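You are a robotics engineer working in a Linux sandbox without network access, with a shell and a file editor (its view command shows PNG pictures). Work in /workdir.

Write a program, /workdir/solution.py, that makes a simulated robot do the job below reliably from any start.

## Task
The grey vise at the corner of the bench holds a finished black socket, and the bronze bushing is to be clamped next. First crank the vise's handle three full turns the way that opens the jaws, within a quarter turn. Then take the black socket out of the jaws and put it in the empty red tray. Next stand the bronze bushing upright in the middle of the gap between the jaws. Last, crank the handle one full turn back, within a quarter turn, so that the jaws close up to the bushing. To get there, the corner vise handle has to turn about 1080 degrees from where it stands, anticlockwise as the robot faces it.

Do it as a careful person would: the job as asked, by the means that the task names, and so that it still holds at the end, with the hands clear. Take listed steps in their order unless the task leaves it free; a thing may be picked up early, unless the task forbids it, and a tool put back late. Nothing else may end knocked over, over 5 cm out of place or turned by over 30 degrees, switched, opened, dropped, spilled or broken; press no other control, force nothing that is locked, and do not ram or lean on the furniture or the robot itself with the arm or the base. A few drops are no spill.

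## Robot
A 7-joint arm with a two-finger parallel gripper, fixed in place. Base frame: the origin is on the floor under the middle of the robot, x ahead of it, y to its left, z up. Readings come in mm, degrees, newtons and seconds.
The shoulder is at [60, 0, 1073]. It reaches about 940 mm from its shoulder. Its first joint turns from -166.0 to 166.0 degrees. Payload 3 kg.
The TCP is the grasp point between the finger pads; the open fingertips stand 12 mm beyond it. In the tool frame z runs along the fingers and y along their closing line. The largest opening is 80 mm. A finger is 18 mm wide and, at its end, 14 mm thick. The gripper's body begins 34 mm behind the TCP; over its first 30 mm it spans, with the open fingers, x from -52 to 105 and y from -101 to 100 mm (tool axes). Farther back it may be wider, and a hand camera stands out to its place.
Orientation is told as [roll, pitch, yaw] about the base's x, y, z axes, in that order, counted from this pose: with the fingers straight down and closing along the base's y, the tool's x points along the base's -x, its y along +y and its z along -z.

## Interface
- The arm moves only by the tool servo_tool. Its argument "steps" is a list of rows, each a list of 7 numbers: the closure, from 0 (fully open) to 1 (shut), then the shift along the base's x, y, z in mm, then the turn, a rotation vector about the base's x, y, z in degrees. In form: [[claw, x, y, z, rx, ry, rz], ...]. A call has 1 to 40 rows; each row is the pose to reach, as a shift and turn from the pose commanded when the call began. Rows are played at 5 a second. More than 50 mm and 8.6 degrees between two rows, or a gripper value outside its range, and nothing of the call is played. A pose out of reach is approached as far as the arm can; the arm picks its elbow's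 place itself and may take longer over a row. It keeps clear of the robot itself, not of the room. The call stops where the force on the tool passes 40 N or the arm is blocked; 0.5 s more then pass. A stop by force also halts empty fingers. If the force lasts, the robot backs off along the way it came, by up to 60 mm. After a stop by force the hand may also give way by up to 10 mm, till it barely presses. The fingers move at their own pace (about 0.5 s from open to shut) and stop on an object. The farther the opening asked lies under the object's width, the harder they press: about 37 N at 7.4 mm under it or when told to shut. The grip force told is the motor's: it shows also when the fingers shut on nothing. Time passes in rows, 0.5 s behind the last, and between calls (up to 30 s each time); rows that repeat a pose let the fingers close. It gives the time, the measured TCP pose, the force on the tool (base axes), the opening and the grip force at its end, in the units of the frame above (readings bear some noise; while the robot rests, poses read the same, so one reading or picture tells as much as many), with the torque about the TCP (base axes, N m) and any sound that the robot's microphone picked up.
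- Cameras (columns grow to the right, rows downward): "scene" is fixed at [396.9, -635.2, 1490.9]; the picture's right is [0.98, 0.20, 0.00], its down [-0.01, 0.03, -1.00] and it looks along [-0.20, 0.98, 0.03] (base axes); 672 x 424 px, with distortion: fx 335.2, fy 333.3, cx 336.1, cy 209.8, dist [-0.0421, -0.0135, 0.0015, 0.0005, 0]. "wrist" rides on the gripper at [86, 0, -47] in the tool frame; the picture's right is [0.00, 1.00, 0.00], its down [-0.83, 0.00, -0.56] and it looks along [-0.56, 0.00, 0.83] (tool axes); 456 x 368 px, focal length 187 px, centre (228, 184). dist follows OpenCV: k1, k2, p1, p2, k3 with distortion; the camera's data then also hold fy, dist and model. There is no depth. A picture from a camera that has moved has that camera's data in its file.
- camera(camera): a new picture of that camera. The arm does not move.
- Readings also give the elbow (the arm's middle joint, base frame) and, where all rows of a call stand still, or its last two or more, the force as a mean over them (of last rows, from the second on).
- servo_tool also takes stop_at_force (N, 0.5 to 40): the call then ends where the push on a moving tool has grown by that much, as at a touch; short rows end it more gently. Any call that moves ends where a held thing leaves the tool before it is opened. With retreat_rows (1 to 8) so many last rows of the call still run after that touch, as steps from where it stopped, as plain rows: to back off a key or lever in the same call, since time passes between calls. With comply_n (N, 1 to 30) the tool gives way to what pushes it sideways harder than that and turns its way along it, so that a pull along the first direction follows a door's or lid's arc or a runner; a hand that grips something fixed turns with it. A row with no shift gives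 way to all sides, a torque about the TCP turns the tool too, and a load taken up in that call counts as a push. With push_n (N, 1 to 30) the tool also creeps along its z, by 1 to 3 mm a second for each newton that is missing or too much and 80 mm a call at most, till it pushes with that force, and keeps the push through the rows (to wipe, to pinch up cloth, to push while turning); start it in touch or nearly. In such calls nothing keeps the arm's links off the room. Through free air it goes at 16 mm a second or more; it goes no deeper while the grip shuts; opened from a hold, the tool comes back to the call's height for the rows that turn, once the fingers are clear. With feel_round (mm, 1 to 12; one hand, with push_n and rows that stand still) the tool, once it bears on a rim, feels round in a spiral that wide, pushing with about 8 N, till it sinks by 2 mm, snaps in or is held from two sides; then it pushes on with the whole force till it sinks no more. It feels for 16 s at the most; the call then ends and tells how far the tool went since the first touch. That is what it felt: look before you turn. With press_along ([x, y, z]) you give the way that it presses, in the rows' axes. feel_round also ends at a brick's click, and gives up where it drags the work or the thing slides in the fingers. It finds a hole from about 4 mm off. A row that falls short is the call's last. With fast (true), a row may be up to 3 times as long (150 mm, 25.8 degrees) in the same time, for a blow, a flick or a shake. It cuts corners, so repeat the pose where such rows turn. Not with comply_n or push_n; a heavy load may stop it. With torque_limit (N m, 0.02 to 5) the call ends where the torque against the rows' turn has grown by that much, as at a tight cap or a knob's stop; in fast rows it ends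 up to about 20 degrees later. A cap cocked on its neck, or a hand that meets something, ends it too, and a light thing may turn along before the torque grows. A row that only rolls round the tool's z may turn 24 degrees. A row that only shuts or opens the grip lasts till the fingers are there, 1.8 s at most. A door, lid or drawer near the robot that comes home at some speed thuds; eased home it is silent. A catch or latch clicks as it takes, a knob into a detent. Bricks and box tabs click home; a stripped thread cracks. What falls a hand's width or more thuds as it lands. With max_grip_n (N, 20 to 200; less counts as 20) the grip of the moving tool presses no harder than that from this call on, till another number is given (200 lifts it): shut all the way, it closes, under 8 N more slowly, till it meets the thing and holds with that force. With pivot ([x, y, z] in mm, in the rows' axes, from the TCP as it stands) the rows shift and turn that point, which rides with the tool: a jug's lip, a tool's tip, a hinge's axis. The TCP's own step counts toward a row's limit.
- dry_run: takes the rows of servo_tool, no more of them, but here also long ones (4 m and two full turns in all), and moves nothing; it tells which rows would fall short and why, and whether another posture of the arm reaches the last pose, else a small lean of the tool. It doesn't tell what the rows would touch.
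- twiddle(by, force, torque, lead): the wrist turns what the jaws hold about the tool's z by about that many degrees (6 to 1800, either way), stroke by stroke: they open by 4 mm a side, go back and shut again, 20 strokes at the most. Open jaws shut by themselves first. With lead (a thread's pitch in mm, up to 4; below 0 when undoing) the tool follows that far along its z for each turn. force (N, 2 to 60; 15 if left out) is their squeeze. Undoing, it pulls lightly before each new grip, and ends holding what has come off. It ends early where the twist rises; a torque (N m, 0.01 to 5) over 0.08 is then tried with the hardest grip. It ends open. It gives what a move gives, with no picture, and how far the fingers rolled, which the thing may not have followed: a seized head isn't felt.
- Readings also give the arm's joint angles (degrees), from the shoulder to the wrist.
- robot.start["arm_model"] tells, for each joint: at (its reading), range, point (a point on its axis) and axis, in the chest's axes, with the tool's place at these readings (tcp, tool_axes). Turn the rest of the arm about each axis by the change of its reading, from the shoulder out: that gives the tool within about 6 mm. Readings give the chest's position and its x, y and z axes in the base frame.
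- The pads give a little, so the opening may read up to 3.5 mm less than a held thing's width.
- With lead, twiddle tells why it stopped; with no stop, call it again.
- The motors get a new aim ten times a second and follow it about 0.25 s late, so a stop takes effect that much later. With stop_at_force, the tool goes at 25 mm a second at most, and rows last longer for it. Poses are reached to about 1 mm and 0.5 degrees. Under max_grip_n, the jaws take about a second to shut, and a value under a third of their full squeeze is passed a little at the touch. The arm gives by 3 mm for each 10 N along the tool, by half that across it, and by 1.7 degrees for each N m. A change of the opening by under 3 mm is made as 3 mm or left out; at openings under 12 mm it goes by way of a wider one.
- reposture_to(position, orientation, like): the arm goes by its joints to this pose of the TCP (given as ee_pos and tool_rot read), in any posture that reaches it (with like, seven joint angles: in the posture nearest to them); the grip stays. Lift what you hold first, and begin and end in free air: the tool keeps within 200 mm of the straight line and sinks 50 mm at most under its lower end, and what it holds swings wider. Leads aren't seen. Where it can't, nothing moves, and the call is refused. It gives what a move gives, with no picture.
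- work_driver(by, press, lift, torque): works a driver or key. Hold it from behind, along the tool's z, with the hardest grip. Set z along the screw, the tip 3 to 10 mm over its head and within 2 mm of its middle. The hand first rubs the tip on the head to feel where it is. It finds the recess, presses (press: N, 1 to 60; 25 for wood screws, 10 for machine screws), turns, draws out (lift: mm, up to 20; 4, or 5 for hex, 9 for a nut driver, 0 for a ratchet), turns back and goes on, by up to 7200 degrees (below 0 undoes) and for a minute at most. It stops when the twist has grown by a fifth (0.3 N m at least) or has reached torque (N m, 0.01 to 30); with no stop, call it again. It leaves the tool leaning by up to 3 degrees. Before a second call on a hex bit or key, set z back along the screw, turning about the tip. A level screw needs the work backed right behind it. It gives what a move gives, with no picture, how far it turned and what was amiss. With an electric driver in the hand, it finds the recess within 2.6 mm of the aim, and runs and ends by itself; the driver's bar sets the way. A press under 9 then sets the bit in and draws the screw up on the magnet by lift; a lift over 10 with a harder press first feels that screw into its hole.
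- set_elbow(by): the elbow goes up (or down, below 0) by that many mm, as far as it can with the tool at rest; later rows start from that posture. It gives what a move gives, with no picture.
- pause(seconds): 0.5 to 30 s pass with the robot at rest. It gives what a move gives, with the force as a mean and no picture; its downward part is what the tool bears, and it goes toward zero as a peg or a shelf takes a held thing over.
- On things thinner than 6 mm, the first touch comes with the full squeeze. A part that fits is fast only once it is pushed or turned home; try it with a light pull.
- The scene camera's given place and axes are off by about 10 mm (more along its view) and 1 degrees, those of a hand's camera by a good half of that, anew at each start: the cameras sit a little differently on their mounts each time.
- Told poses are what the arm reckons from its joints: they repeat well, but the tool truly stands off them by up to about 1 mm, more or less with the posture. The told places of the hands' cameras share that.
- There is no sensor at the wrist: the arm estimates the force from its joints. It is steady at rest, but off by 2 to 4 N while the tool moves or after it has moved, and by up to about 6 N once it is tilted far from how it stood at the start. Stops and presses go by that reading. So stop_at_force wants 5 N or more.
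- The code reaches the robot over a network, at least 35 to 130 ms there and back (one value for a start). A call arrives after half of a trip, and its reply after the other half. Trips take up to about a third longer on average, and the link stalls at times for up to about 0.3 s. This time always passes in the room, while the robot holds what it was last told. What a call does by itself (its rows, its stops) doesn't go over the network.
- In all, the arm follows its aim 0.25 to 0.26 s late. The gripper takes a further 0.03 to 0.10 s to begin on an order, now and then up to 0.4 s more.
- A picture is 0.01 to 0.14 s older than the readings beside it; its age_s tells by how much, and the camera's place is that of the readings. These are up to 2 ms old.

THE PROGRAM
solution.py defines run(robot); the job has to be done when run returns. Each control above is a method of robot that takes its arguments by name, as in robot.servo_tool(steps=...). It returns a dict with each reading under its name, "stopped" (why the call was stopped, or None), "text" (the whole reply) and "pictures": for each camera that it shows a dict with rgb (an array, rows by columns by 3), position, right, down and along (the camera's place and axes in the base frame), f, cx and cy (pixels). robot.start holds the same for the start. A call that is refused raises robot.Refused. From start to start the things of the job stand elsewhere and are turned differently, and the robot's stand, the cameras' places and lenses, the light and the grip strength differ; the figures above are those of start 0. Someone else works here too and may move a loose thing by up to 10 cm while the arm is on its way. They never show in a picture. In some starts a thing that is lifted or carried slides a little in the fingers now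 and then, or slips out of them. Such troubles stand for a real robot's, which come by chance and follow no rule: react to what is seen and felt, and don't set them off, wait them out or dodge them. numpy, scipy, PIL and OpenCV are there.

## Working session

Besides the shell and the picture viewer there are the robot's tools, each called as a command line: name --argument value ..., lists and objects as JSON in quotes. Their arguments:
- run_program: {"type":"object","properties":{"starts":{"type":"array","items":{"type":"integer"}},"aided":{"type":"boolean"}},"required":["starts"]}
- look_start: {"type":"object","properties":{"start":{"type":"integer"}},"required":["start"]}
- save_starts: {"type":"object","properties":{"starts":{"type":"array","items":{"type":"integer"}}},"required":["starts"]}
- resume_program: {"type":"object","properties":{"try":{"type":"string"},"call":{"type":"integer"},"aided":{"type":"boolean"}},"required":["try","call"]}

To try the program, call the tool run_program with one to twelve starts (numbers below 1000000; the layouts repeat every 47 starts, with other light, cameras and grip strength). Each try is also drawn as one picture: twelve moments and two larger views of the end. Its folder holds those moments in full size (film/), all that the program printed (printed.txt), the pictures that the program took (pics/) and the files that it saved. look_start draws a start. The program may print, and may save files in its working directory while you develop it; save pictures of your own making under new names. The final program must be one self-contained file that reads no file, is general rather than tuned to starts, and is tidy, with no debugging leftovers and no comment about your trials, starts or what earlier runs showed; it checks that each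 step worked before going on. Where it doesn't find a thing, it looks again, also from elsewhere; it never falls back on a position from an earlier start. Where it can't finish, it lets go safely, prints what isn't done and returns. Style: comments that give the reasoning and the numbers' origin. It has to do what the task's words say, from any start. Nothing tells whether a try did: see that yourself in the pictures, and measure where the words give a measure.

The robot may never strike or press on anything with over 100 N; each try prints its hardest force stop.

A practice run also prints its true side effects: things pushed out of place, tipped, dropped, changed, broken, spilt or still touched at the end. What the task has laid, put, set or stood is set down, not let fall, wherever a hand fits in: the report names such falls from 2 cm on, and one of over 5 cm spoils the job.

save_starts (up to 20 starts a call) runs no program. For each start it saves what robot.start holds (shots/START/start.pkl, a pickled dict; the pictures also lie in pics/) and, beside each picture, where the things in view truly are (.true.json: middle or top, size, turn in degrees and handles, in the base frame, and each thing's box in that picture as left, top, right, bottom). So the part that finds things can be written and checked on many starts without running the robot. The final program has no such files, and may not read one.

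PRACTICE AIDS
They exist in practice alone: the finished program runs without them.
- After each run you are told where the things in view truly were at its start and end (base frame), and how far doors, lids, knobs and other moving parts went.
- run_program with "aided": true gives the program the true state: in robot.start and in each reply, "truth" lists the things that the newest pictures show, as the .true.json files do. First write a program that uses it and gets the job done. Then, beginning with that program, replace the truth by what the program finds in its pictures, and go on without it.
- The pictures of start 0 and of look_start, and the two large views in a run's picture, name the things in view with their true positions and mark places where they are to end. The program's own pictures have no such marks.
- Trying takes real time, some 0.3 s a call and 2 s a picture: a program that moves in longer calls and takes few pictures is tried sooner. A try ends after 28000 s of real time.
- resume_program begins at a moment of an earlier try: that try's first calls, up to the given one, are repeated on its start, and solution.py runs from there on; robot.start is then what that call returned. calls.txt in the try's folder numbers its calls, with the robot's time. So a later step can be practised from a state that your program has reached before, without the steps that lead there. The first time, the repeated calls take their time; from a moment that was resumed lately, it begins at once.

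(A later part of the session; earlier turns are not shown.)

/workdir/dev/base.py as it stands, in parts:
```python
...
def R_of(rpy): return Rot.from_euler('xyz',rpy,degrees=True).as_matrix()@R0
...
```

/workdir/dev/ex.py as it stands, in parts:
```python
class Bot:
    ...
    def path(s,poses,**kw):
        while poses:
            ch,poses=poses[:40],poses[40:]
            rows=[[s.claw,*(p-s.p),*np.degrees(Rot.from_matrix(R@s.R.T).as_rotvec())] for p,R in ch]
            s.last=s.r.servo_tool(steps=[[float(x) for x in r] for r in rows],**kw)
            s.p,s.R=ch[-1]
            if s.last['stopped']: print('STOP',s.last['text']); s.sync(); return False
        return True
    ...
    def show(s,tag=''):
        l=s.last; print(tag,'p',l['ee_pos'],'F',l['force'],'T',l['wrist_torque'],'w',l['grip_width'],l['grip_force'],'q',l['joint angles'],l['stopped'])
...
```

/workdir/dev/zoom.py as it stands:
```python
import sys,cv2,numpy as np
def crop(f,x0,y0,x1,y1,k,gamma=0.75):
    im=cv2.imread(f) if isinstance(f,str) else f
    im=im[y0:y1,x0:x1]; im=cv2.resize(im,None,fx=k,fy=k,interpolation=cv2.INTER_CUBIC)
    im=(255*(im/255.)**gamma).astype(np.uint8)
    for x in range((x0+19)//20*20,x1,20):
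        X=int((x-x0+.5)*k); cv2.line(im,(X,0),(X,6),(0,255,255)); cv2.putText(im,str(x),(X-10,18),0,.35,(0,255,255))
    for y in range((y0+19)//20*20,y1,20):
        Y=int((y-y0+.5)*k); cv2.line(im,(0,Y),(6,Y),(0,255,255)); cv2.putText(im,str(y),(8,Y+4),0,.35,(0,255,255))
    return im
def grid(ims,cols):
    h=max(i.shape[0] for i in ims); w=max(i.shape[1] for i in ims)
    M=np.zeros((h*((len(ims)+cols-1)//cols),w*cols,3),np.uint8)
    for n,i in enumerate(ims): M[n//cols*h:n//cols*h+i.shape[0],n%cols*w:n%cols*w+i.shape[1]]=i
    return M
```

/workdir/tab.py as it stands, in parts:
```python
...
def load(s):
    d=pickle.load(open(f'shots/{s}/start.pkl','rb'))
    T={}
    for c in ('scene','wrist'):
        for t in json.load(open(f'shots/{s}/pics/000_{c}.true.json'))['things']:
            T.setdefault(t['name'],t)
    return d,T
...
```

run_program --starts '[2,4,6,7,8,9,10,11,13,32]' --aided true

```text
start 2: the program ran to its end; ended at 53 s after 36 calls; force stops 0; side effects: none; picture: runs/009_start2/film.png
truly, at the start (base frame, mm): corner vise handle middle [712.0, 170.0, 962.0], turned to 2790.0 degrees (shut 0.0, open 5760.0); impact socket middle [835.0, 170.0, 1035.0], turned 0.0 degrees; scrap tray top [891.0, -174.0, 904.0], turned 11.0 degrees; bronze bushing middle [880.0, 0.0, 935.0], turned 0.0 degrees
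truly, at the end (base frame, mm): corner vise handle middle [712.0, 170.0, 962.0], turned to 2790.0 degrees (shut 0.0, open 5760.0); impact socket middle [835.0, 170.0, 1035.0], turned 0.0 degrees; scrap tray top [891.0, -174.0, 904.0], turned 11.0 degrees; bronze bushing middle [880.0, 0.0, 935.0], turned 0.0 degrees; corner vise jaw middle [811.0, 170.0, 999.0], slid to 46.5 (shut 0.0, open 96.0)
truly, parts that move: corner vise handle turns from 0 (shut) to 5760 (open) degrees: 2790 at the start, 2790 to 2790 on the way, 2790 at the end; corner vise jaw slides from 0 (shut) to 96 (open) mm: 46.5 at the start, 46.5 to 46.5 on the way, 46.5 at the end

start 4: the program ran to its end; ended at 57 s after 36 calls; force stops 0; side effects: none; picture: runs/009_start4/film.png
truly, at the start (base frame, mm): corner vise handle middle [312.0, 623.0, 962.0], turned to 2790.0 degrees (shut 0.0, open 5760.0); impact socket middle [400.0, 711.0, 1035.0], turned 45.0 degrees; scrap tray top [700.0, 506.0, 904.0], turned -125.0 degrees; bronze bushing middle [541.0, 641.0, 935.0], turned -49.0 degrees
truly, at the end (base frame, mm): corner vise handle middle [312.0, 623.0, 962.0], turned to 2790.0 degrees (shut 0.0, open 5760.0); impact socket middle [400.0, 711.0, 1035.0], turned 45.0 degrees; scrap tray top [700.0, 506.0, 904.0], turned -125.0 degrees; bronze bushing middle [541.0, 641.0, 935.0], turned -49.0 degrees; corner vise jaw middle [382.0, 694.0, 999.0], slid to 46.5 (shut 0.0, open 96.0)
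truly, parts that move: corner vise handle turns from 0 (shut) to 5760 (open) degrees: 2790 at the start, 2790 to 2790 on the way, 2790 at the end; corner vise jaw slides from 0 (shut) to 96 (open) mm: 46.5 at the start, 46.5 to 46.5 on the way, 46.5 at the end

start 6: the program ran to its end; ended at 52 s after 36 calls; force stops 0; side effects: none; picture: runs/009_start6/film.png
truly, at the start (base frame, mm): corner vise handle middle [313.0, 623.0, 962.0], turned to 2790.0 degrees (shut 0.0, open 5760.0); scrap tray top [658.0, 570.0, 904.0], turned 135.0 degrees; bronze bushing middle [546.0, 648.0, 935.0], turned -21.0 degrees
truly, at the end (base frame, mm): corner vise handle middle [313.0, 623.0, 962.0], turned to 2790.0 degrees (shut 0.0, open 5760.0); impact socket middle [400.0, 711.0, 1035.0], turned 45.0 degrees; scrap tray top [658.0, 570.0, 904.0], turned 135.0 degrees; bronze bushing middle [546.0, 648.0, 935.0], turned -21.0 degrees; corner vise jaw middle [383.0, 693.0, 999.0], slid to 46.5 (shut 0.0, open 96.0)
truly, parts that move: corner vise handle turns from 0 (shut) to 5760 (open) degrees: 2790 at the start, 2790 to 2790 on the way, 2790 at the end; corner vise jaw slides from 0 (shut) to 96 (open) mm: 46.5 at the start, 46.5 to 46.5 on the way, 46.5 at the end

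start 7: the program ran to its end; ended at 50 s after 36 calls; force stops 0; side effects: none; picture: runs/009_start7/film.png
truly, at the start (base frame, mm): corner vise handle middle [712.0, 220.0, 962.0], turned to 2790.0 degrees (shut 0.0, open 5760.0); impact socket middle [835.0, 220.0, 1035.0], turned 0.0 degrees; scrap tray top [926.0, -71.0, 904.0], turned 91.0 degrees; bronze bushing middle [891.0, 57.0, 935.0], turned -87.0 degrees
truly, at the end (base frame, mm): corner vise handle middle [712.0, 220.0, 962.0], turned to 2790.0 degrees (shut 0.0, open 5760.0); impact socket middle [835.0, 220.0, 1035.0], turned 0.0 degrees; scrap tray top [926.0, -71.0, 904.0], turned 91.0 degrees; bronze bushing middle [891.0, 57.0, 935.0], turned -87.0 degrees; corner vise jaw middle [811.0, 220.0, 999.0], slid to 46.5 (shut 0.0, open 96.0)
truly, parts that move: corner vise handle turns from 0 (shut) to 5760 (open) degrees: 2790 at the start, 2790 to 2790 on the way, 2790 at the end; corner vise jaw slides from 0 (shut) to 96 (open) mm: 46.5 at the start, 46.5 to 46.5 on the way, 46.5 at the end

start 8: the program ran to its end; ended at 54 s after 36 calls; force stops 0; side effects: none; picture: runs/009_start8/film.png
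truly, at the start (base frame, mm): corner vise handle middle [348.0, 659.0, 962.0], turned to 2790.0 degrees (shut 0.0, open 5760.0); impact socket middle [435.0, 746.0, 1035.0], turned 45.0 degrees; scrap tray top [741.0, 530.0, 904.0], turned 36.0 degrees; bronze bushing middle [587.0, 676.0, 935.0], turned 51.0 degrees; corner vise jaw middle [418.0, 729.0, 999.0], slid to 46.5 (shut 0.0, open 96.0)
truly, at the end (base frame, mm): corner vise handle middle [348.0, 659.0, 962.0], turned to 2790.0 degrees (shut 0.0, open 5760.0); impact socket middle [435.0, 746.0, 1035.0], turned 45.0 degrees; scrap tray top [741.0, 530.0, 904.0], turned 36.0 degrees; bronze bushing middle [587.0, 676.0, 935.0], turned 51.0 degrees; corner vise jaw middle [418.0, 729.0, 999.0], slid to 46.5 (shut 0.0, open 96.0)
truly, parts that move: corner vise handle turns from 0 (shut) to 5760 (open) degrees: 2790 at the start, 2790 to 2790 on the way, 2790 at the end; corner vise jaw slides from 0 (shut) to 96 (open) mm: 46.5 at the start, 46.5 to 46.5 on the way, 46.5 at the end

start 9: the program ran to its end; ended at 52 s after 36 calls; force stops 0; side effects: none; picture: runs/009_start9/film.png
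truly, at the start (base frame, mm): corner vise handle middle [624.0, -312.0, 962.0], turned to 2790.0 degrees (shut 0.0, open 5760.0); impact socket middle [711.0, -400.0, 1035.0], turned -45.0 degrees; scrap tray top [580.0, -693.0, 904.0], turned 45.0 degrees; bronze bushing middle [635.0, -568.0, 935.0], turned 133.0 degrees; corner vise jaws top [713.0, -401.0, 1000.0], turned -45.0 degrees; corner vise jaw middle [694.0, -382.0, 999.0], slid to 46.5 (shut 0.0, open 96.0)
truly, at the end (base frame, mm): corner vise handle middle [624.0, -312.0, 962.0], turned to 2790.0 degrees (shut 0.0, open 5760.0); impact socket middle [711.0, -400.0, 1035.0], turned -45.0 degrees; scrap tray top [580.0, -693.0, 904.0], turned 45.0 degrees; bronze bushing middle [635.0, -568.0, 935.0], turned 133.0 degrees; corner vise jaws top [713.0, -401.0, 1000.0], turned -45.0 degrees; corner vise jaw middle [694.0, -382.0, 999.0], slid to 46.5 (shut 0.0, open 96.0)
truly, parts that move: corner vise handle turns from 0 (shut) to 5760 (open) degrees: 2790 at the start, 2790 to 2790 on the way, 2790 at the end; corner vise jaw slides from 0 (shut) to 96 (open) mm: 46.5 at the start, 46.5 to 46.5 on the way, 46.5 at the end

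start 10: the program ran to its end; ended at 50 s after 36 calls; force stops 0; side effects: none; picture: runs/009_start10/film.png
truly, at the start (base frame, mm): corner vise handle middle [662.0, 220.0, 962.0], turned to 2790.0 degrees (shut 0.0, open 5760.0); impact socket middle [785.0, 220.0, 1035.0], turned 0.0 degrees; scrap tray top [900.0, -80.0, 904.0], turned 90.0 degrees; bronze bushing middle [833.0, 76.0, 935.0], turned -102.0 degrees; corner vise jaw middle [761.0, 220.0, 999.0], slid to 46.5 (shut 0.0, open 96.0)
truly, at the end (base frame, mm): corner vise handle middle [662.0, 220.0, 962.0], turned to 2790.0 degrees (shut 0.0, open 5760.0); impact socket middle [785.0, 220.0, 1035.0], turned 0.0 degrees; scrap tray top [900.0, -80.0, 904.0], turned 90.0 degrees; bronze bushing middle [833.0, 76.0, 935.0], turned -102.0 degrees; corner vise jaw middle [761.0, 220.0, 999.0], slid to 46.5 (shut 0.0, open 96.0)
truly, parts that move: corner vise handle turns from 0 (shut) to 5760 (open) degrees: 2790 at the start, 2790 to 2790 on the way, 2790 at the end; corner vise jaw slides from 0 (shut) to 96 (open) mm: 46.5 at the start, 46.5 to 46.5 on the way, 46.5 at the end

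start 11: the program ran to its end; ended at 53 s after 36 calls; force stops 0; side effects: none; picture: runs/009_start11/film.png
truly, at the start (base frame, mm): corner vise handle middle [313.0, 623.0, 962.0], turned to 2790.0 degrees (shut 0.0, open 5760.0); impact socket middle [409.0, 704.0, 1035.0], turned -131.0 degrees; scrap tray top [693.0, 580.0, 904.0], turned 135.0 degrees; bronze bushing middle [552.0, 622.0, 935.0], turned 45.0 degrees; corner vise jaws top [402.0, 713.0, 1000.0], turned 45.0 degrees
truly, at the end (base frame, mm): corner vise handle middle [313.0, 623.0, 962.0], turned to 2790.0 degrees (shut 0.0, open 5760.0); impact socket middle [409.0, 704.0, 1035.0], turned -131.0 degrees; scrap tray top [693.0, 580.0, 904.0], turned 135.0 degrees; bronze bushing middle [552.0, 622.0, 935.0], turned 45.0 degrees; corner vise jaws top [402.0, 713.0, 1000.0], turned 45.0 degrees; corner vise jaw middle [383.0, 693.0, 999.0], slid to 46.5 (shut 0.0, open 96.0)
truly, parts that move: corner vise handle turns from 0 (shut) to 5760 (open) degrees: 2790 at the start, 2790 to 2790 on the way, 2790 at the end; corner vise jaw slides from 0 (shut) to 96 (open) mm: 46.5 at the start, 46.5 to 46.5 on the way, 46.5 at the end

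start 13: the program ran to its end; ended at 55 s after 36 calls; force stops 0; side effects: none; picture: runs/009_start13/film.png
truly, at the start (base frame, mm): corner vise handle middle [624.0, -312.0, 962.0], turned to 2790.0 degrees (shut 0.0, open 5760.0); impact socket middle [719.0, -392.0, 1035.0], turned 133.0 degrees; scrap tray top [580.0, -693.0, 904.0], turned 45.0 degrees; bronze bushing middle [622.0, -551.0, 935.0], turned -45.0 degrees; corner vise jaws top [713.0, -401.0, 1000.0], turned -45.0 degrees
truly, at the end (base frame, mm): corner vise handle middle [624.0, -312.0, 962.0], turned to 2790.0 degrees (shut 0.0, open 5760.0); impact socket middle [719.0, -392.0, 1035.0], turned 133.0 degrees; scrap tray top [580.0, -693.0, 904.0], turned 45.0 degrees; bronze bushing middle [622.0, -551.0, 935.0], turned -45.0 degrees; corner vise jaws top [713.0, -401.0, 1000.0], turned -45.0 degrees; corner vise jaw middle [694.0, -382.0, 999.0], slid to 46.5 (shut 0.0, open 96.0)
truly, parts that move: corner vise handle turns from 0 (shut) to 5760 (open) degrees: 2790 at the start, 2790 to 2790 on the way, 2790 at the end; corner vise jaw slides from 0 (shut) to 96 (open) mm: 46.5 at the start, 46.5 to 46.5 on the way, 46.5 at the end

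start 32: the program ran to its end; ended at 56 s after 36 calls; force stops 0; side effects: none; picture: runs/009_start32/film.png
truly, at the start (base frame, mm): corner vise handle middle [712.0, 170.0, 962.0], turned to 2790.0 degrees (shut 0.0, open 5760.0); impact socket middle [839.0, 164.0, 1036.0], turned 19.0 degrees; scrap tray top [950.0, -130.0, 904.0], turned 90.0 degrees; bronze bushing middle [889.0, 23.0, 935.0], turned 153.0 degrees
truly, at the end (base frame, mm): corner vise handle middle [712.0, 170.0, 962.0], turned to 2790.0 degrees (shut 0.0, open 5760.0); impact socket middle [839.0, 164.0, 1036.0], turned 19.0 degrees; scrap tray top [950.0, -130.0, 904.0], turned 90.0 degrees; bronze bushing middle [889.0, 23.0, 935.0], turned 153.0 degrees; corner vise jaw middle [811.0, 170.0, 999.0], slid to 46.5 (shut 0.0, open 96.0)
truly, parts that move: corner vise handle turns from 0 (shut) to 5760 (open) degrees: 2790 at the start, 2790 to 2790 on the way, 2790 at the end; corner vise jaw slides from 0 (shut) to 96 (open) mm: 46.5 at the start, 46.5 to 46.5 on the way, 46.5 at the end
```

```bash
cd /workdir; grep -c . runs/009*/printed.txt; python3 - <<'E'
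import sys,glob,pickle; sys.path.insert(0,'dev')
from zoom import *
ims=[]
D=sorted(glob.glob('runs/009*/views.pkl'))
for f in D:
    log,T=pickle.load(open(f,'rb')); L={l[0]:l[1] for l in log}
    im=L['A']['rgb'][...,::-1].copy(); cv2.putText(im,f.split('/')[1],(5,15),0,.5,(0,255,255)); ims.append(im)
for t in ('s-60','s-30','s0','s30','s60','s90'): ims.append(L[t]['rgb'][...,::-1])
cv2.imwrite('pics/z.png',grid(ims,4))
E
```

```text
runs/009_start10/printed.txt:0
runs/009_start11/printed.txt:0
runs/009_start13/printed.txt:0
runs/009_start2/printed.txt:0
runs/009_start32/printed.txt:0
runs/009_start4/printed.txt:0
runs/009_start6/printed.txt:0
runs/009_start7/printed.txt:0
runs/009_start8/printed.txt:0
runs/009_start9/printed.txt:0
```

View /workdir/pics/z.png

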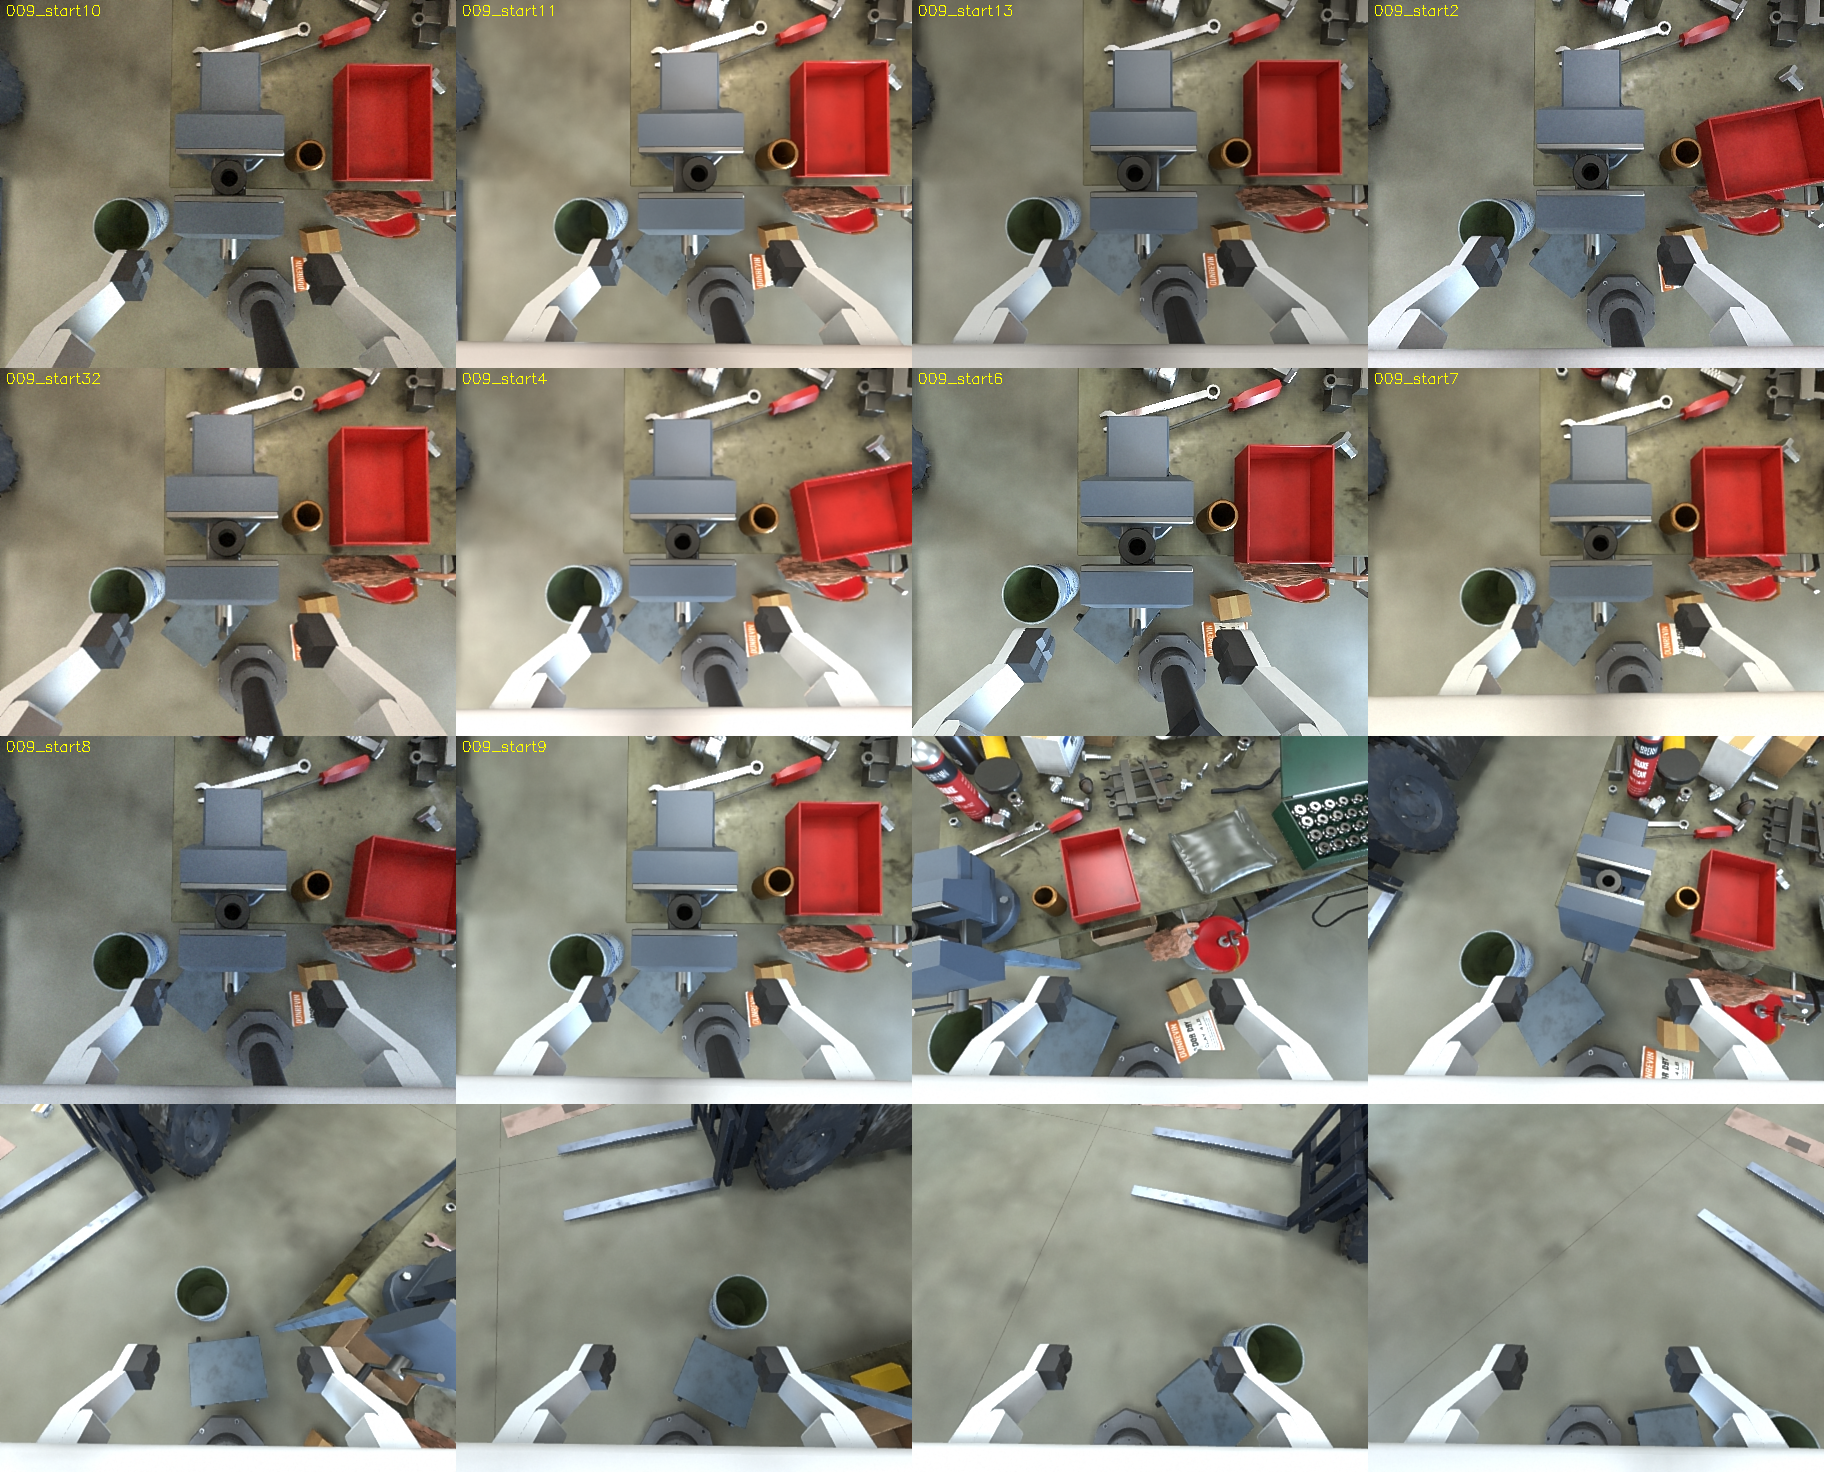

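```bash
cd /workdir; python3 - <<'E'
import sys,glob,pickle; sys.path.insert(0,'dev')
from zoom import *
log,T=pickle.load(open('runs/009_start6/views.pkl','rb')); L={l[0]:l[1]['rgb'][...,::-1].copy() for l in log}
cv2.imwrite('pics/z.png',grid([crop(L['B'],80,0,340,250,2.5),crop(L['C'],0,40,260,290,2.5),crop(L['E'],100,80,360,330,2.5)],3))
E
```

```text
(no output)
```

View /workdir/pics/z.png

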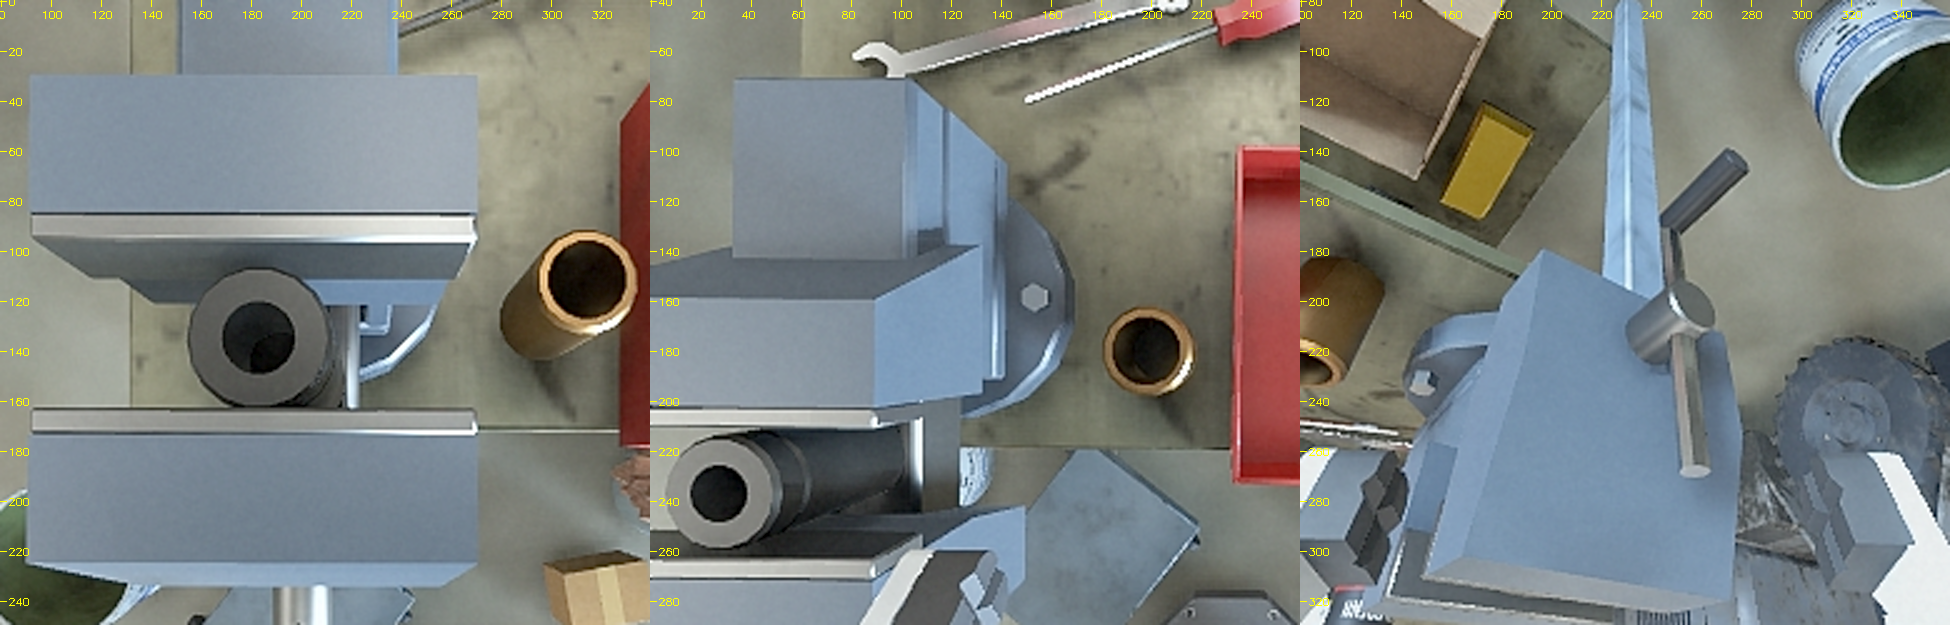

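```bash
cd /workdir/dev; mkdir -p parts; cat > parts/10_geom.py <<'E'
import warnings
from dataclasses import dataclass, replace

import cv2
import numpy as np
from scipy.optimize import least_squares
from scipy.spatial import ConvexHull
from scipy.spatial.transform import Rotation

# ---------------------------------------------------------------- geometry

X, Y, UP = np.eye(3)
FINGERS_DOWN = np.diag([-1.0, 1.0, -1.0])  # the tool's axes at roll = pitch = yaw = 0


class Trouble(Exception):
    """A step has failed in a way that the program cannot put right."""


def unit(vector):
    return np.asarray(vector, float) / np.linalg.norm(vector)


def turn(axis, degrees):
    return Rotation.from_rotvec(unit(axis) * np.radians(degrees)).as_matrix()


def turn_between(start, end):
    """The rotation vector (degrees, base axes) that takes one set of axes into another."""
    return Rotation.from_matrix(end @ start.T).as_rotvec(degrees=True)


def wrap(degrees):
    return (degrees + 180.0) % 360.0 - 180.0


def bearing(vector):
    return float(np.degrees(np.arctan2(vector[1], vector[0])))


def tool_axes(heading, tilt, roll=0.0):
    """Fingers leaning from straight down towards a heading, closing across that heading.

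    Roll 0 has the camera on the near, low side of the hand; roll 180 on the far, high side.
    """
    return turn(UP, heading) @ turn(Y, -tilt) @ FINGERS_DOWN @ turn(UP, roll)


class Solid:
    """A convex body, for lines of sight and for clearances."""

    def __init__(self, corners):
        self.corners = np.asarray(corners, float)
        planes = np.unique(ConvexHull(self.corners).equations.round(5), axis=0)
        self.normals, self.offsets = planes[:, :3], planes[:, 3]

    def clearance(self, points):
        """A lower bound on each point's distance from the body; negative inside."""
        return (points @ self.normals.T + self.offsets).max(axis=-1)

    def hides(self, eye, points, shrink=0.7):
        """Which points the body hides from the eye. It is shrunk so that its own edges show."""
        at_eye = self.normals @ eye + self.offsets + shrink
        at_point = points @ self.normals.T + self.offsets + shrink
        crossing = at_eye / np.where(at_eye == at_point, 1e-9, at_eye - at_point)
        enter = np.where(at_eye > 0, np.where(at_point > 0, 2.0, crossing), 0.0).max(axis=-1)
        leave = np.where((at_point > 0) & (at_eye <= 0), crossing, 1.0).min(axis=-1)
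        return enter < leave


def prism(profile, y_from, y_to):
    """A solid with this (x, z) outline, drawn out along y."""
    return Solid([(x, y, z) for x, z in profile for y in (y_from, y_to)])


def block(xs, ys, zs):
    return Solid([(x, y, z) for x in xs for y in ys for z in zs])


def circle(count):
    angles = np.arange(count) * 2 * np.pi / count
    return np.column_stack([np.cos(angles), np.sin(angles), np.zeros(count)])


def drum(centre, radius, height):
    ring = np.asarray(centre) + radius * circle(16)
    return Solid(np.vstack([ring, ring + height * UP]))


def pieces(start, end, length=12.0):
    """A straight edge cut into short pieces (n x 2 x 3), leaving out 2 mm at its corners."""
    start, end = np.asarray(start, float), np.asarray(end, float)
    inset = 2.0 * unit(end - start)
    marks = np.linspace(start + inset, end - inset, max(1, round(np.linalg.norm(end - start) / length)) + 1)
    return np.stack([marks[:-1], marks[1:]], axis=1)

E
cat > parts/30_view.py <<'E'

# ---------------------------------------------------------------- pictures

class View:
    """One wrist picture with the pose of the hand that took it.

    The camera truly sits some millimetres and a degree from where it is told to. `mount` holds
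    that error (a shift in mm and a turn in degrees, in the camera's axes). All views of a run
    share the one array, which the fit of the vise fills in.
    """

    def __init__(self, picture, tcp, tool, opening, mount):
        self.rgb = cv2.GaussianBlur(picture["rgb"].astype(np.float32), (0, 0), 0.7)
        self.told_eye = np.array(picture["position"], float)
        self.told_axes = np.column_stack([picture["right"], picture["down"], picture["along"]])
        self.focal = picture["f"]
        self.centre = np.array([picture["cx"], picture["cy"]]) - 0.5  # pixel i spans i to i + 1
        self.size = np.array(self.rgb.shape[1::-1])
        self.tcp, self.tool, self.mount = np.array(tcp, float), np.array(tool), mount
        self.hand = hand_solids(opening)

    def eye(self, mount=None):
        return self.told_eye + self.told_axes @ (self.mount if mount is None else mount)[:3]

    def axes(self, mount=None):
        error = (self.mount if mount is None else mount)[3:]
        return self.told_axes @ Rotation.from_rotvec(error, degrees=True).as_matrix()

    def project(self, points, mount=None):
        local = (points - self.eye(mount)) @ self.axes(mount)
        return self.centre + self.focal * local[..., :2] / np.maximum(local[..., 2:], 1e-3)

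    def on_level(self, pixels, z):
        """The points at height z that these pixels show."""
        flat = (np.asarray(pixels, float) - self.centre) / self.focal
        rays = np.concatenate([flat, np.ones(flat.shape[:-1] + (1,))], axis=-1) @ self.axes().T
        return self.eye() + rays * (z - self.eye()[2]) / np.minimum(rays[..., 2:], -1e-3)

    def shows(self, points, margin=3.0):
        """Which points lie in the picture and more than margin (mm) from being behind the hand."""
        pixels = self.project(points)
        seen = ((pixels > 4) & (pixels < self.size - 5)).all(axis=-1)
        eye, local = (self.eye() - self.tcp) @ self.tool, (points - self.tcp) @ self.tool
        for part in self.hand:
            seen &= ~part.hides(eye, local, -margin)
        return seen

    def sample(self, pixels, image=None):
        """Interpolated values of the picture, or of a map made from it, at pixels (... x 2)."""
        image = self.rgb if image is None else image
        flat = np.clip(pixels.reshape(-1, 2), -1, 1e4).astype(np.float32)
        rows = np.resize(flat, (len(flat) // 512 + 1, 512, 2))  # remap wants a 2-D grid
        values = cv2.remap(image, rows, None, cv2.INTER_LINEAR, borderMode=cv2.BORDER_REPLICATE)
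        return values.reshape(-1, *image.shape[2:])[:len(flat)].reshape(pixels.shape[:-1] + image.shape[2:])

    def snap(self, edge_pieces, reach):
        """For each piece of model edge, the best colour step within reach (pixels) across it.

        Gives the steps' pixels, the pieces' normals in the picture, and weights from 0 to 1.
        """
        ends = self.project(edge_pieces)
        middle, half = ends.mean(axis=1), (ends[:, 1] - ends[:, 0]) / 2
        normal = half[:, ::-1] * [-1, 1] / np.maximum(np.linalg.norm(half, axis=1, keepdims=True), 1e-6)
        across = np.arange(-reach - 1.0, reach + 1.01, 0.5)
        spots = (middle[:, None, None] + across[:, None, None] * normal[:, None, None]
                 + np.linspace(-0.8, 0.8, 5)[:, None] * half[:, None, None])
        profile = self.sample(spots).mean(axis=2)
        step = np.linalg.norm(profile[:, 2:] - profile[:, :-2], axis=-1)
        inner, offsets = step[:, 1:-1], across[2:-2]
        peaks = np.where((inner >= step[:, :-2]) & (inner > step[:, 2:]), inner, 0.0)
        # Beyond 25 grey levels a pixel a step is sure to be an edge, and nearness decides.
        best = (np.minimum(peaks, 25.0) * np.exp(-(offsets / reach) ** 2)).argmax(axis=1)
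        before, peak, after = (step[np.arange(len(best)), best + k] for k in range(3))
        fine = np.clip(0.25 * (after - before) / np.maximum(2 * peak - before - after, 1e-6), -0.25, 0.25)
        weight = np.clip((peaks[np.arange(len(best)), best] - 2.0) / 8.0, 0.0, 1.0)  # grain makes about 2
        return middle + (offsets[best] + fine)[:, None] * normal, normal, weight


def fit_edges(views, outline, visible, start, spread, reaches, mount_of=lambda values: None):
    """Adjust a model's values until its outline lies on the edges in the views.

    outline(values, view) gives edge pieces in the base frame and visible(values, view, pieces)
    tells which of them show. spread says how far each value may be from start. The search
    narrows through reaches (pixels). Gives the values and the share of pieces met within a pixel.
    """
    start, spread = np.array(start, float), np.array(spread, float)
    values, share = start.copy(), 0.0
    for reach in reaches:
        matches = []
        for view in views:
            view.mount[:] = view.mount if mount_of(values) is None else mount_of(values)
            edge_pieces = outline(values, view)
            chosen = visible(values, view, edge_pieces)
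            if chosen.any():
                matches.append((view, chosen, *view.snap(edge_pieces[chosen], reach)))
        if not matches:
            return values, 0.0
        weights = np.concatenate([match[-1] for match in matches])

        def misses(trial):
            return np.concatenate([
                ((view.project(outline(trial, view)[chosen], mount_of(trial)).mean(axis=1) - found) * normal).sum(axis=1)
                for view, chosen, found, normal, _ in matches])

        # Gauss-Newton steps with Cauchy weights, as some pieces always snap to the wrong edge.
        miss = misses(values)
        slope = np.column_stack([(misses(values + 0.01 * nudge) - miss) / 0.01 for nudge in np.diag(spread)])
        scale, change = max(0.5, reach / 4), np.zeros(len(values))
        for _ in range(8):
            trust = weights / (1 + ((miss + slope @ change) / scale) ** 2) / scale ** 2
            change = np.linalg.solve(slope.T @ (trust[:, None] * slope) + np.eye(len(values)),
                                     -slope.T @ (trust * miss) - (values - start) / spread)
        values = values + change * spread
        share = float(np.mean((np.abs(miss + slope @ change) < 1.0) & (weights > 0.3)))
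    return values, share

E
cat > parts/20_hand.py <<'E'

def hand_solids(opening):
    """The hand in the tool frame, from the data sheet's spans and its outline in side views."""
    solids = [
        prism([(-17, -34), (17, -34), (22, -50), (32, -95), (32, -110), (-32, -110), (-32, -95), (-22, -50)], -102, 102),
        prism([(77, -60), (95, -46), (107, -65), (88, -79)], -14, 14),  # the camera
        prism([(25, -88), (28, -98), (84, -74), (80, -64)], -6, 6),  # its bracket
        block((-53, -28), (-25, 25), (-82, -44)),  # the box on the other side
        drum((0, 0, -260), 48, 155),  # the wrist
    ]
    for side in (-1, 1):  # a finger: the pad, and the crooked shank behind it
        pad = side * opening / 2
        solids.append(block((-9, 9), (pad, pad + side * 14), (-9, 12)))
        solids.append(Solid([(x * width, pad + side * y, z) for x in (-1, 1)
                             for width, y, z in ((9, 5, -8), (9, 15, -8), (11, 12, -34), (11, 27, -34), (11, 27, -22))]))
    return solids

E
cat > dims.py <<'E'
import glob,pickle,sys
for f in sorted(glob.glob('parts/[123]*.py')): exec(open(f).read())
from base import R_of
np.set_printoptions(suppress=True,precision=2,linewidth=160)
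D0=dict(HW=65,TOP=179,FS=7,MS=7,FB=54,FB2=70,ZF=127,AX=164,AW=43,AZ=127,MF=43,MB=67,ZK=100,ZB=43,ZS=179,AZ2=124)
keys=list(D0)
def model(d,g=46.5):
    globals().update(d); E=[]
    def e(a,b,n): 
        m=np.linspace(np.array(a,float),np.array(b,float),n+1); m=m[0]+(m-m[0])*.92+.04*(m[-1]-m[0]); E.append(np.stack([m[:-1],m[1:]],1))
    for x,z in ((FB,TOP),(FS,ZS),(-g-MS,ZS),(-g-MF,TOP),(-g-MB,ZB)): e((x,-HW,z),(x,HW,z),10)
    e((AX,-AW,AZ),(AX,AW,AZ),6)
    for s in (-1,1):
        y=s*HW
        e((FS,y,TOP),(FB,y,TOP),4); e((-g-MS,y,TOP),(-g-MF,y,TOP),3); e((FB,y,TOP),(FB2,y,ZF),4); e((FB2,y,ZF),(FS,y,ZF),4)
        e((-g-MF,y,TOP),(-g-MB,y,ZK),6); e((-g-MB,y,ZK),(-g-MB,y,ZB),4); e((-g-MB,y,ZB),(-g-MS,y,ZB),4)
        e((FB2,s*AW,AZ2),(AX,s*AW,AZ2),7)
    return np.vstack(E)
def solids(d,g=46.5):
    globals().update(d)
    return [prism([(FS,TOP),(FB,TOP),(FB2,ZF),(FS,ZF)],-HW,HW),block((0,FS),(-HW,HW),(140,TOP)),block((-g-MS,-g),(-HW,HW),(140,TOP)),
      prism([(-g-MS,TOP),(-g-MF,TOP),(-g-MB,ZK),(-g-MB,ZB),(-g-MS,ZB)],-HW,HW),block((10,AX),(-AW,AW),(20,AZ2)),block((-g-160,-g-68),(-13,13),(0,153))]
runs=[]
for f in sorted(glob.glob('../runs/009*/views.pkl')):
    log,T=pickle.load(open(f,'rb')); m=np.zeros(6)
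    h=T['corner vise handle']; u=-unit(h['axis']); o=np.array(h['pivot'])+135.25*u-78*UP
    runs.append(dict(n=f.split('/')[2],views=[View(l[1],l[2],R_of(l[3]),80,m) for l in log if l[0][0]!='s'],true=np.r_[o,bearing(u)],v=np.r_[o,bearing(u),np.zeros(6)]))
def world(v,P): return P@turn(UP,v[3]).T+v[:3]
def vis(S):
    def f(v,view,P):
        R=turn(UP,v[3]); eye=(view.eye()-v[:3])@R; L=(P-v[:3])@R; ok=view.shows(P,5)
        for s in S: ok&=~s.hides(eye,L)
        return ok.all(1)
    return f
d=dict(D0)
for it in range(7):
    E=model(d); S=solids(d)
    for r in runs:
        r['v'],r['share']=fit_edges(r['views'],lambda v,view:world(v,E),vis(S),r['v'],[10,10,10,2,8,8,8,1,1,1],(12,8,5,3,2) if it==0 else (3,2),lambda v:v[4:])
    reach=5 if it<3 else 2
    M=[]
    for r in runs:
        for view in r['views']:
            view.mount[:]=r['v'][4:]; P=world(r['v'],E); c=vis(S)(r['v'],view,P); M.append((r,view,c,*view.snap(P[c],reach)))
    n=len(keys)
    def res(x,E=None):
        E=model(dict(zip(keys,x[:n]))); out=[]
        for r,view,c,f,nn,w in M:
            v=x[n+10*[q['n'] for q in runs].index(r['n']):][:10]
            out.append(np.sqrt(w)*((view.project(world(v,E[c]),v[4:]).mean(1)-f)*nn).sum(1))
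        pr=[(x[n+10*i:n+10*i+4]-r['true'])*[3,3,3,3] for i,r in enumerate(runs)]
        return np.concatenate(out+pr+[(x[:n]-[D0[k] for k in keys])/20])
    x=least_squares(res,np.concatenate([[d[k] for k in keys]]+[r['v'] for r in runs]),loss='cauchy',f_scale=reach/4,max_nfev=6).x
    d=dict(zip(keys,x[:n]))
    for i,r in enumerate(runs): r['v']=x[n+10*i:][:10]
    print({k:round(float(v),1) for k,v in d.items()},flush=True)
for r in runs:
    e=r['v'][:4]-r['true']; print(r['n'],e[:3]@turn(UP,r['true'][3]),round(e[3],2),r['v'][4:],round(r['share'],2))
from zoom import grid
r=runs[6]; ims=[]
for view in r['views']:
    im=cv2.resize(view.rgb[...,::-1].astype(np.uint8),None,fx=2,fy=2,interpolation=cv2.INTER_CUBIC); P=world(r['v'],model(d)); c=vis(solids(d))(r['v'],view,P)
    f,nn,w=view.snap(P[c],2); p=view.project(P[c]); ok=(np.abs(((p.mean(1)-f)*nn).sum(1))<1)&(w>.3)
    for (a,b),o in zip(p,ok): cv2.line(im,tuple(((a+.25)*32).astype(int)),tuple(((b+.25)*32).astype(int)),(0,255,0) if o else (0,0,255),1,cv2.LINE_AA,4)
    c0=np.clip((p.reshape(-1,2).mean(0)*2).astype(int),240,[912-240,736-240]); ims.append(im[c0[1]-240:c0[1]+240,c0[0]-240:c0[0]+240])
cv2.imwrite('../pics/z.png',grid(ims,4))
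E
time python3 dims.py
```

```text
{'HW': 65.0, 'TOP': 179.0, 'FS': 7.0, 'MS': 7.0, 'FB': 54.0, 'FB2': 70.0, 'ZF': 127.0, 'AX': 164.0, 'AW': 43.0, 'AZ': 127.0, 'MF': 43.0, 'MB': 67.0, 'ZK': 100.0, 'ZB': 43.0, 'ZS': 179.0, 'AZ2': 124.0}
{'HW': 65.0, 'TOP': 179.0, 'FS': 7.0, 'MS': 7.0, 'FB': 54.0, 'FB2': 70.0, 'ZF': 127.0, 'AX': 164.0, 'AW': 43.0, 'AZ': 127.0, 'MF': 43.0, 'MB': 67.0, 'ZK': 100.0, 'ZB': 43.0, 'ZS': 179.0, 'AZ2': 124.0}
{'HW': 65.0, 'TOP': 179.0, 'FS': 7.0, 'MS': 7.0, 'FB': 54.0, 'FB2': 70.0, 'ZF': 127.0, 'AX': 164.0, 'AW': 43.0, 'AZ': 127.0, 'MF': 43.0, 'MB': 67.0, 'ZK': 100.0, 'ZB': 43.0, 'ZS': 179.0, 'AZ2': 124.0}
{'HW': 64.8, 'TOP': 176.9, 'FS': 5.8, 'MS': 7.2, 'FB': 53.1, 'FB2': 70.3, 'ZF': 127.1, 'AX': 166.1, 'AW': 42.2, 'AZ': 129.1, 'MF': 43.1, 'MB': 67.7, 'ZK': 104.2, 'ZB': 42.7, 'ZS': 177.1, 'AZ2': 125.0}
{'HW': 64.8, 'TOP': 176.9, 'FS': 5.8, 'MS': 7.2, 'FB': 53.1, 'FB2': 70.3, 'ZF': 127.1, 'AX': 166.1, 'AW': 42.2, 'AZ': 129.1, 'MF': 43.1, 'MB': 67.7, 'ZK': 104.2, 'ZB': 42.7, 'ZS': 177.1, 'AZ2': 125.0}
{'HW': 64.8, 'TOP': 176.9, 'FS': 5.8, 'MS': 7.2, 'FB': 53.1, 'FB2': 70.3, 'ZF': 127.1, 'AX': 166.1, 'AW': 42.2, 'AZ': 129.1, 'MF': 43.1, 'MB': 67.7, 'ZK': 104.2, 'ZB': 42.7, 'ZS': 177.1, 'AZ2': 125.0}
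{'HW': 64.8, 'TOP': 176.9, 'FS': 5.8, 'MS': 7.2, 'FB': 53.1, 'FB2': 70.3, 'ZF': 127.1, 'AX': 166.1, 'AW': 42.2, 'AZ': 129.1, 'MF': 43.1, 'MB': 67.7, 'ZK': 104.2, 'ZB': 42.7, 'ZS': 177.1, 'AZ2': 125.0}
009_start10 [ 6.94 -0.86  1.12] -0.47 [ 1.19 -5.45 -0.67 -1.06 -1.18 -0.71] 0.0
009_start11 [-3.83 -5.02 -1.33] 4.78 [-3.42  2.1  -0.75  0.15 -0.53 -0.16] 0.0
009_start13 [ 0. -0. -0.] -0.0 [ 0. -0. -0.  0.  0. -0.] 0.0
009_start2 [-0.  0.  0.] 0.0 [ 0. -0. -0. -0. -0.  0.] 0.0
009_start32 [ 0.07 -0.04  1.68] 0.0 [7.17 3.63 8.07 0.11 0.21 0.15] 0.76
009_start4 [0. 0. 0.] 0.0 [ 0.  0. -0. -0.  0.  0.] 0.0
009_start6 [0. 0. 0.] 0.0 [-0. -0. -0. -0. -0. -0.] 0.0
009_start7 [ 3.21 -2.44 -5.01] -0.08 [-2.02  1.76 -3.9   0.77  0.06 -0.04] 0.0
009_start8 [0. 0. 0.] 0.0 [0. 0. 0. 0. 0. 0.] 0.0
009_start9 [ 2.39  1.58 -6.78] 6.19 [ 0.28 -0.93 -4.54 -1.1   0.03 -0.02] 0.0/workdir/dev/dims.py:65: RuntimeWarning: Mean of empty slice.
  c0=np.clip((p.reshape(-1,2).mean(0)*2).astype(int),240,[912-240,736-240]); ims.append(im[c0[1]-240:c0[1]+240,c0[0]-240:c0[0]+240])
numpy/_core/_methods.py:136: RuntimeWarning: invalid value encountered in divide
  ret = um.true_divide(
/workdir/dev/dims.py:65: RuntimeWarning: invalid value encountered in cast
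  c0=np.clip((p.reshape(-1,2).mean(0)*2).astype(int),240,[912-240,736-240]); ims.append(im[c0[1]-240:c0[1]+240,c0[0]-240:c0[0]+240])

real	0m4.583s
user	0m5.168s
sys	0m0.228s
```

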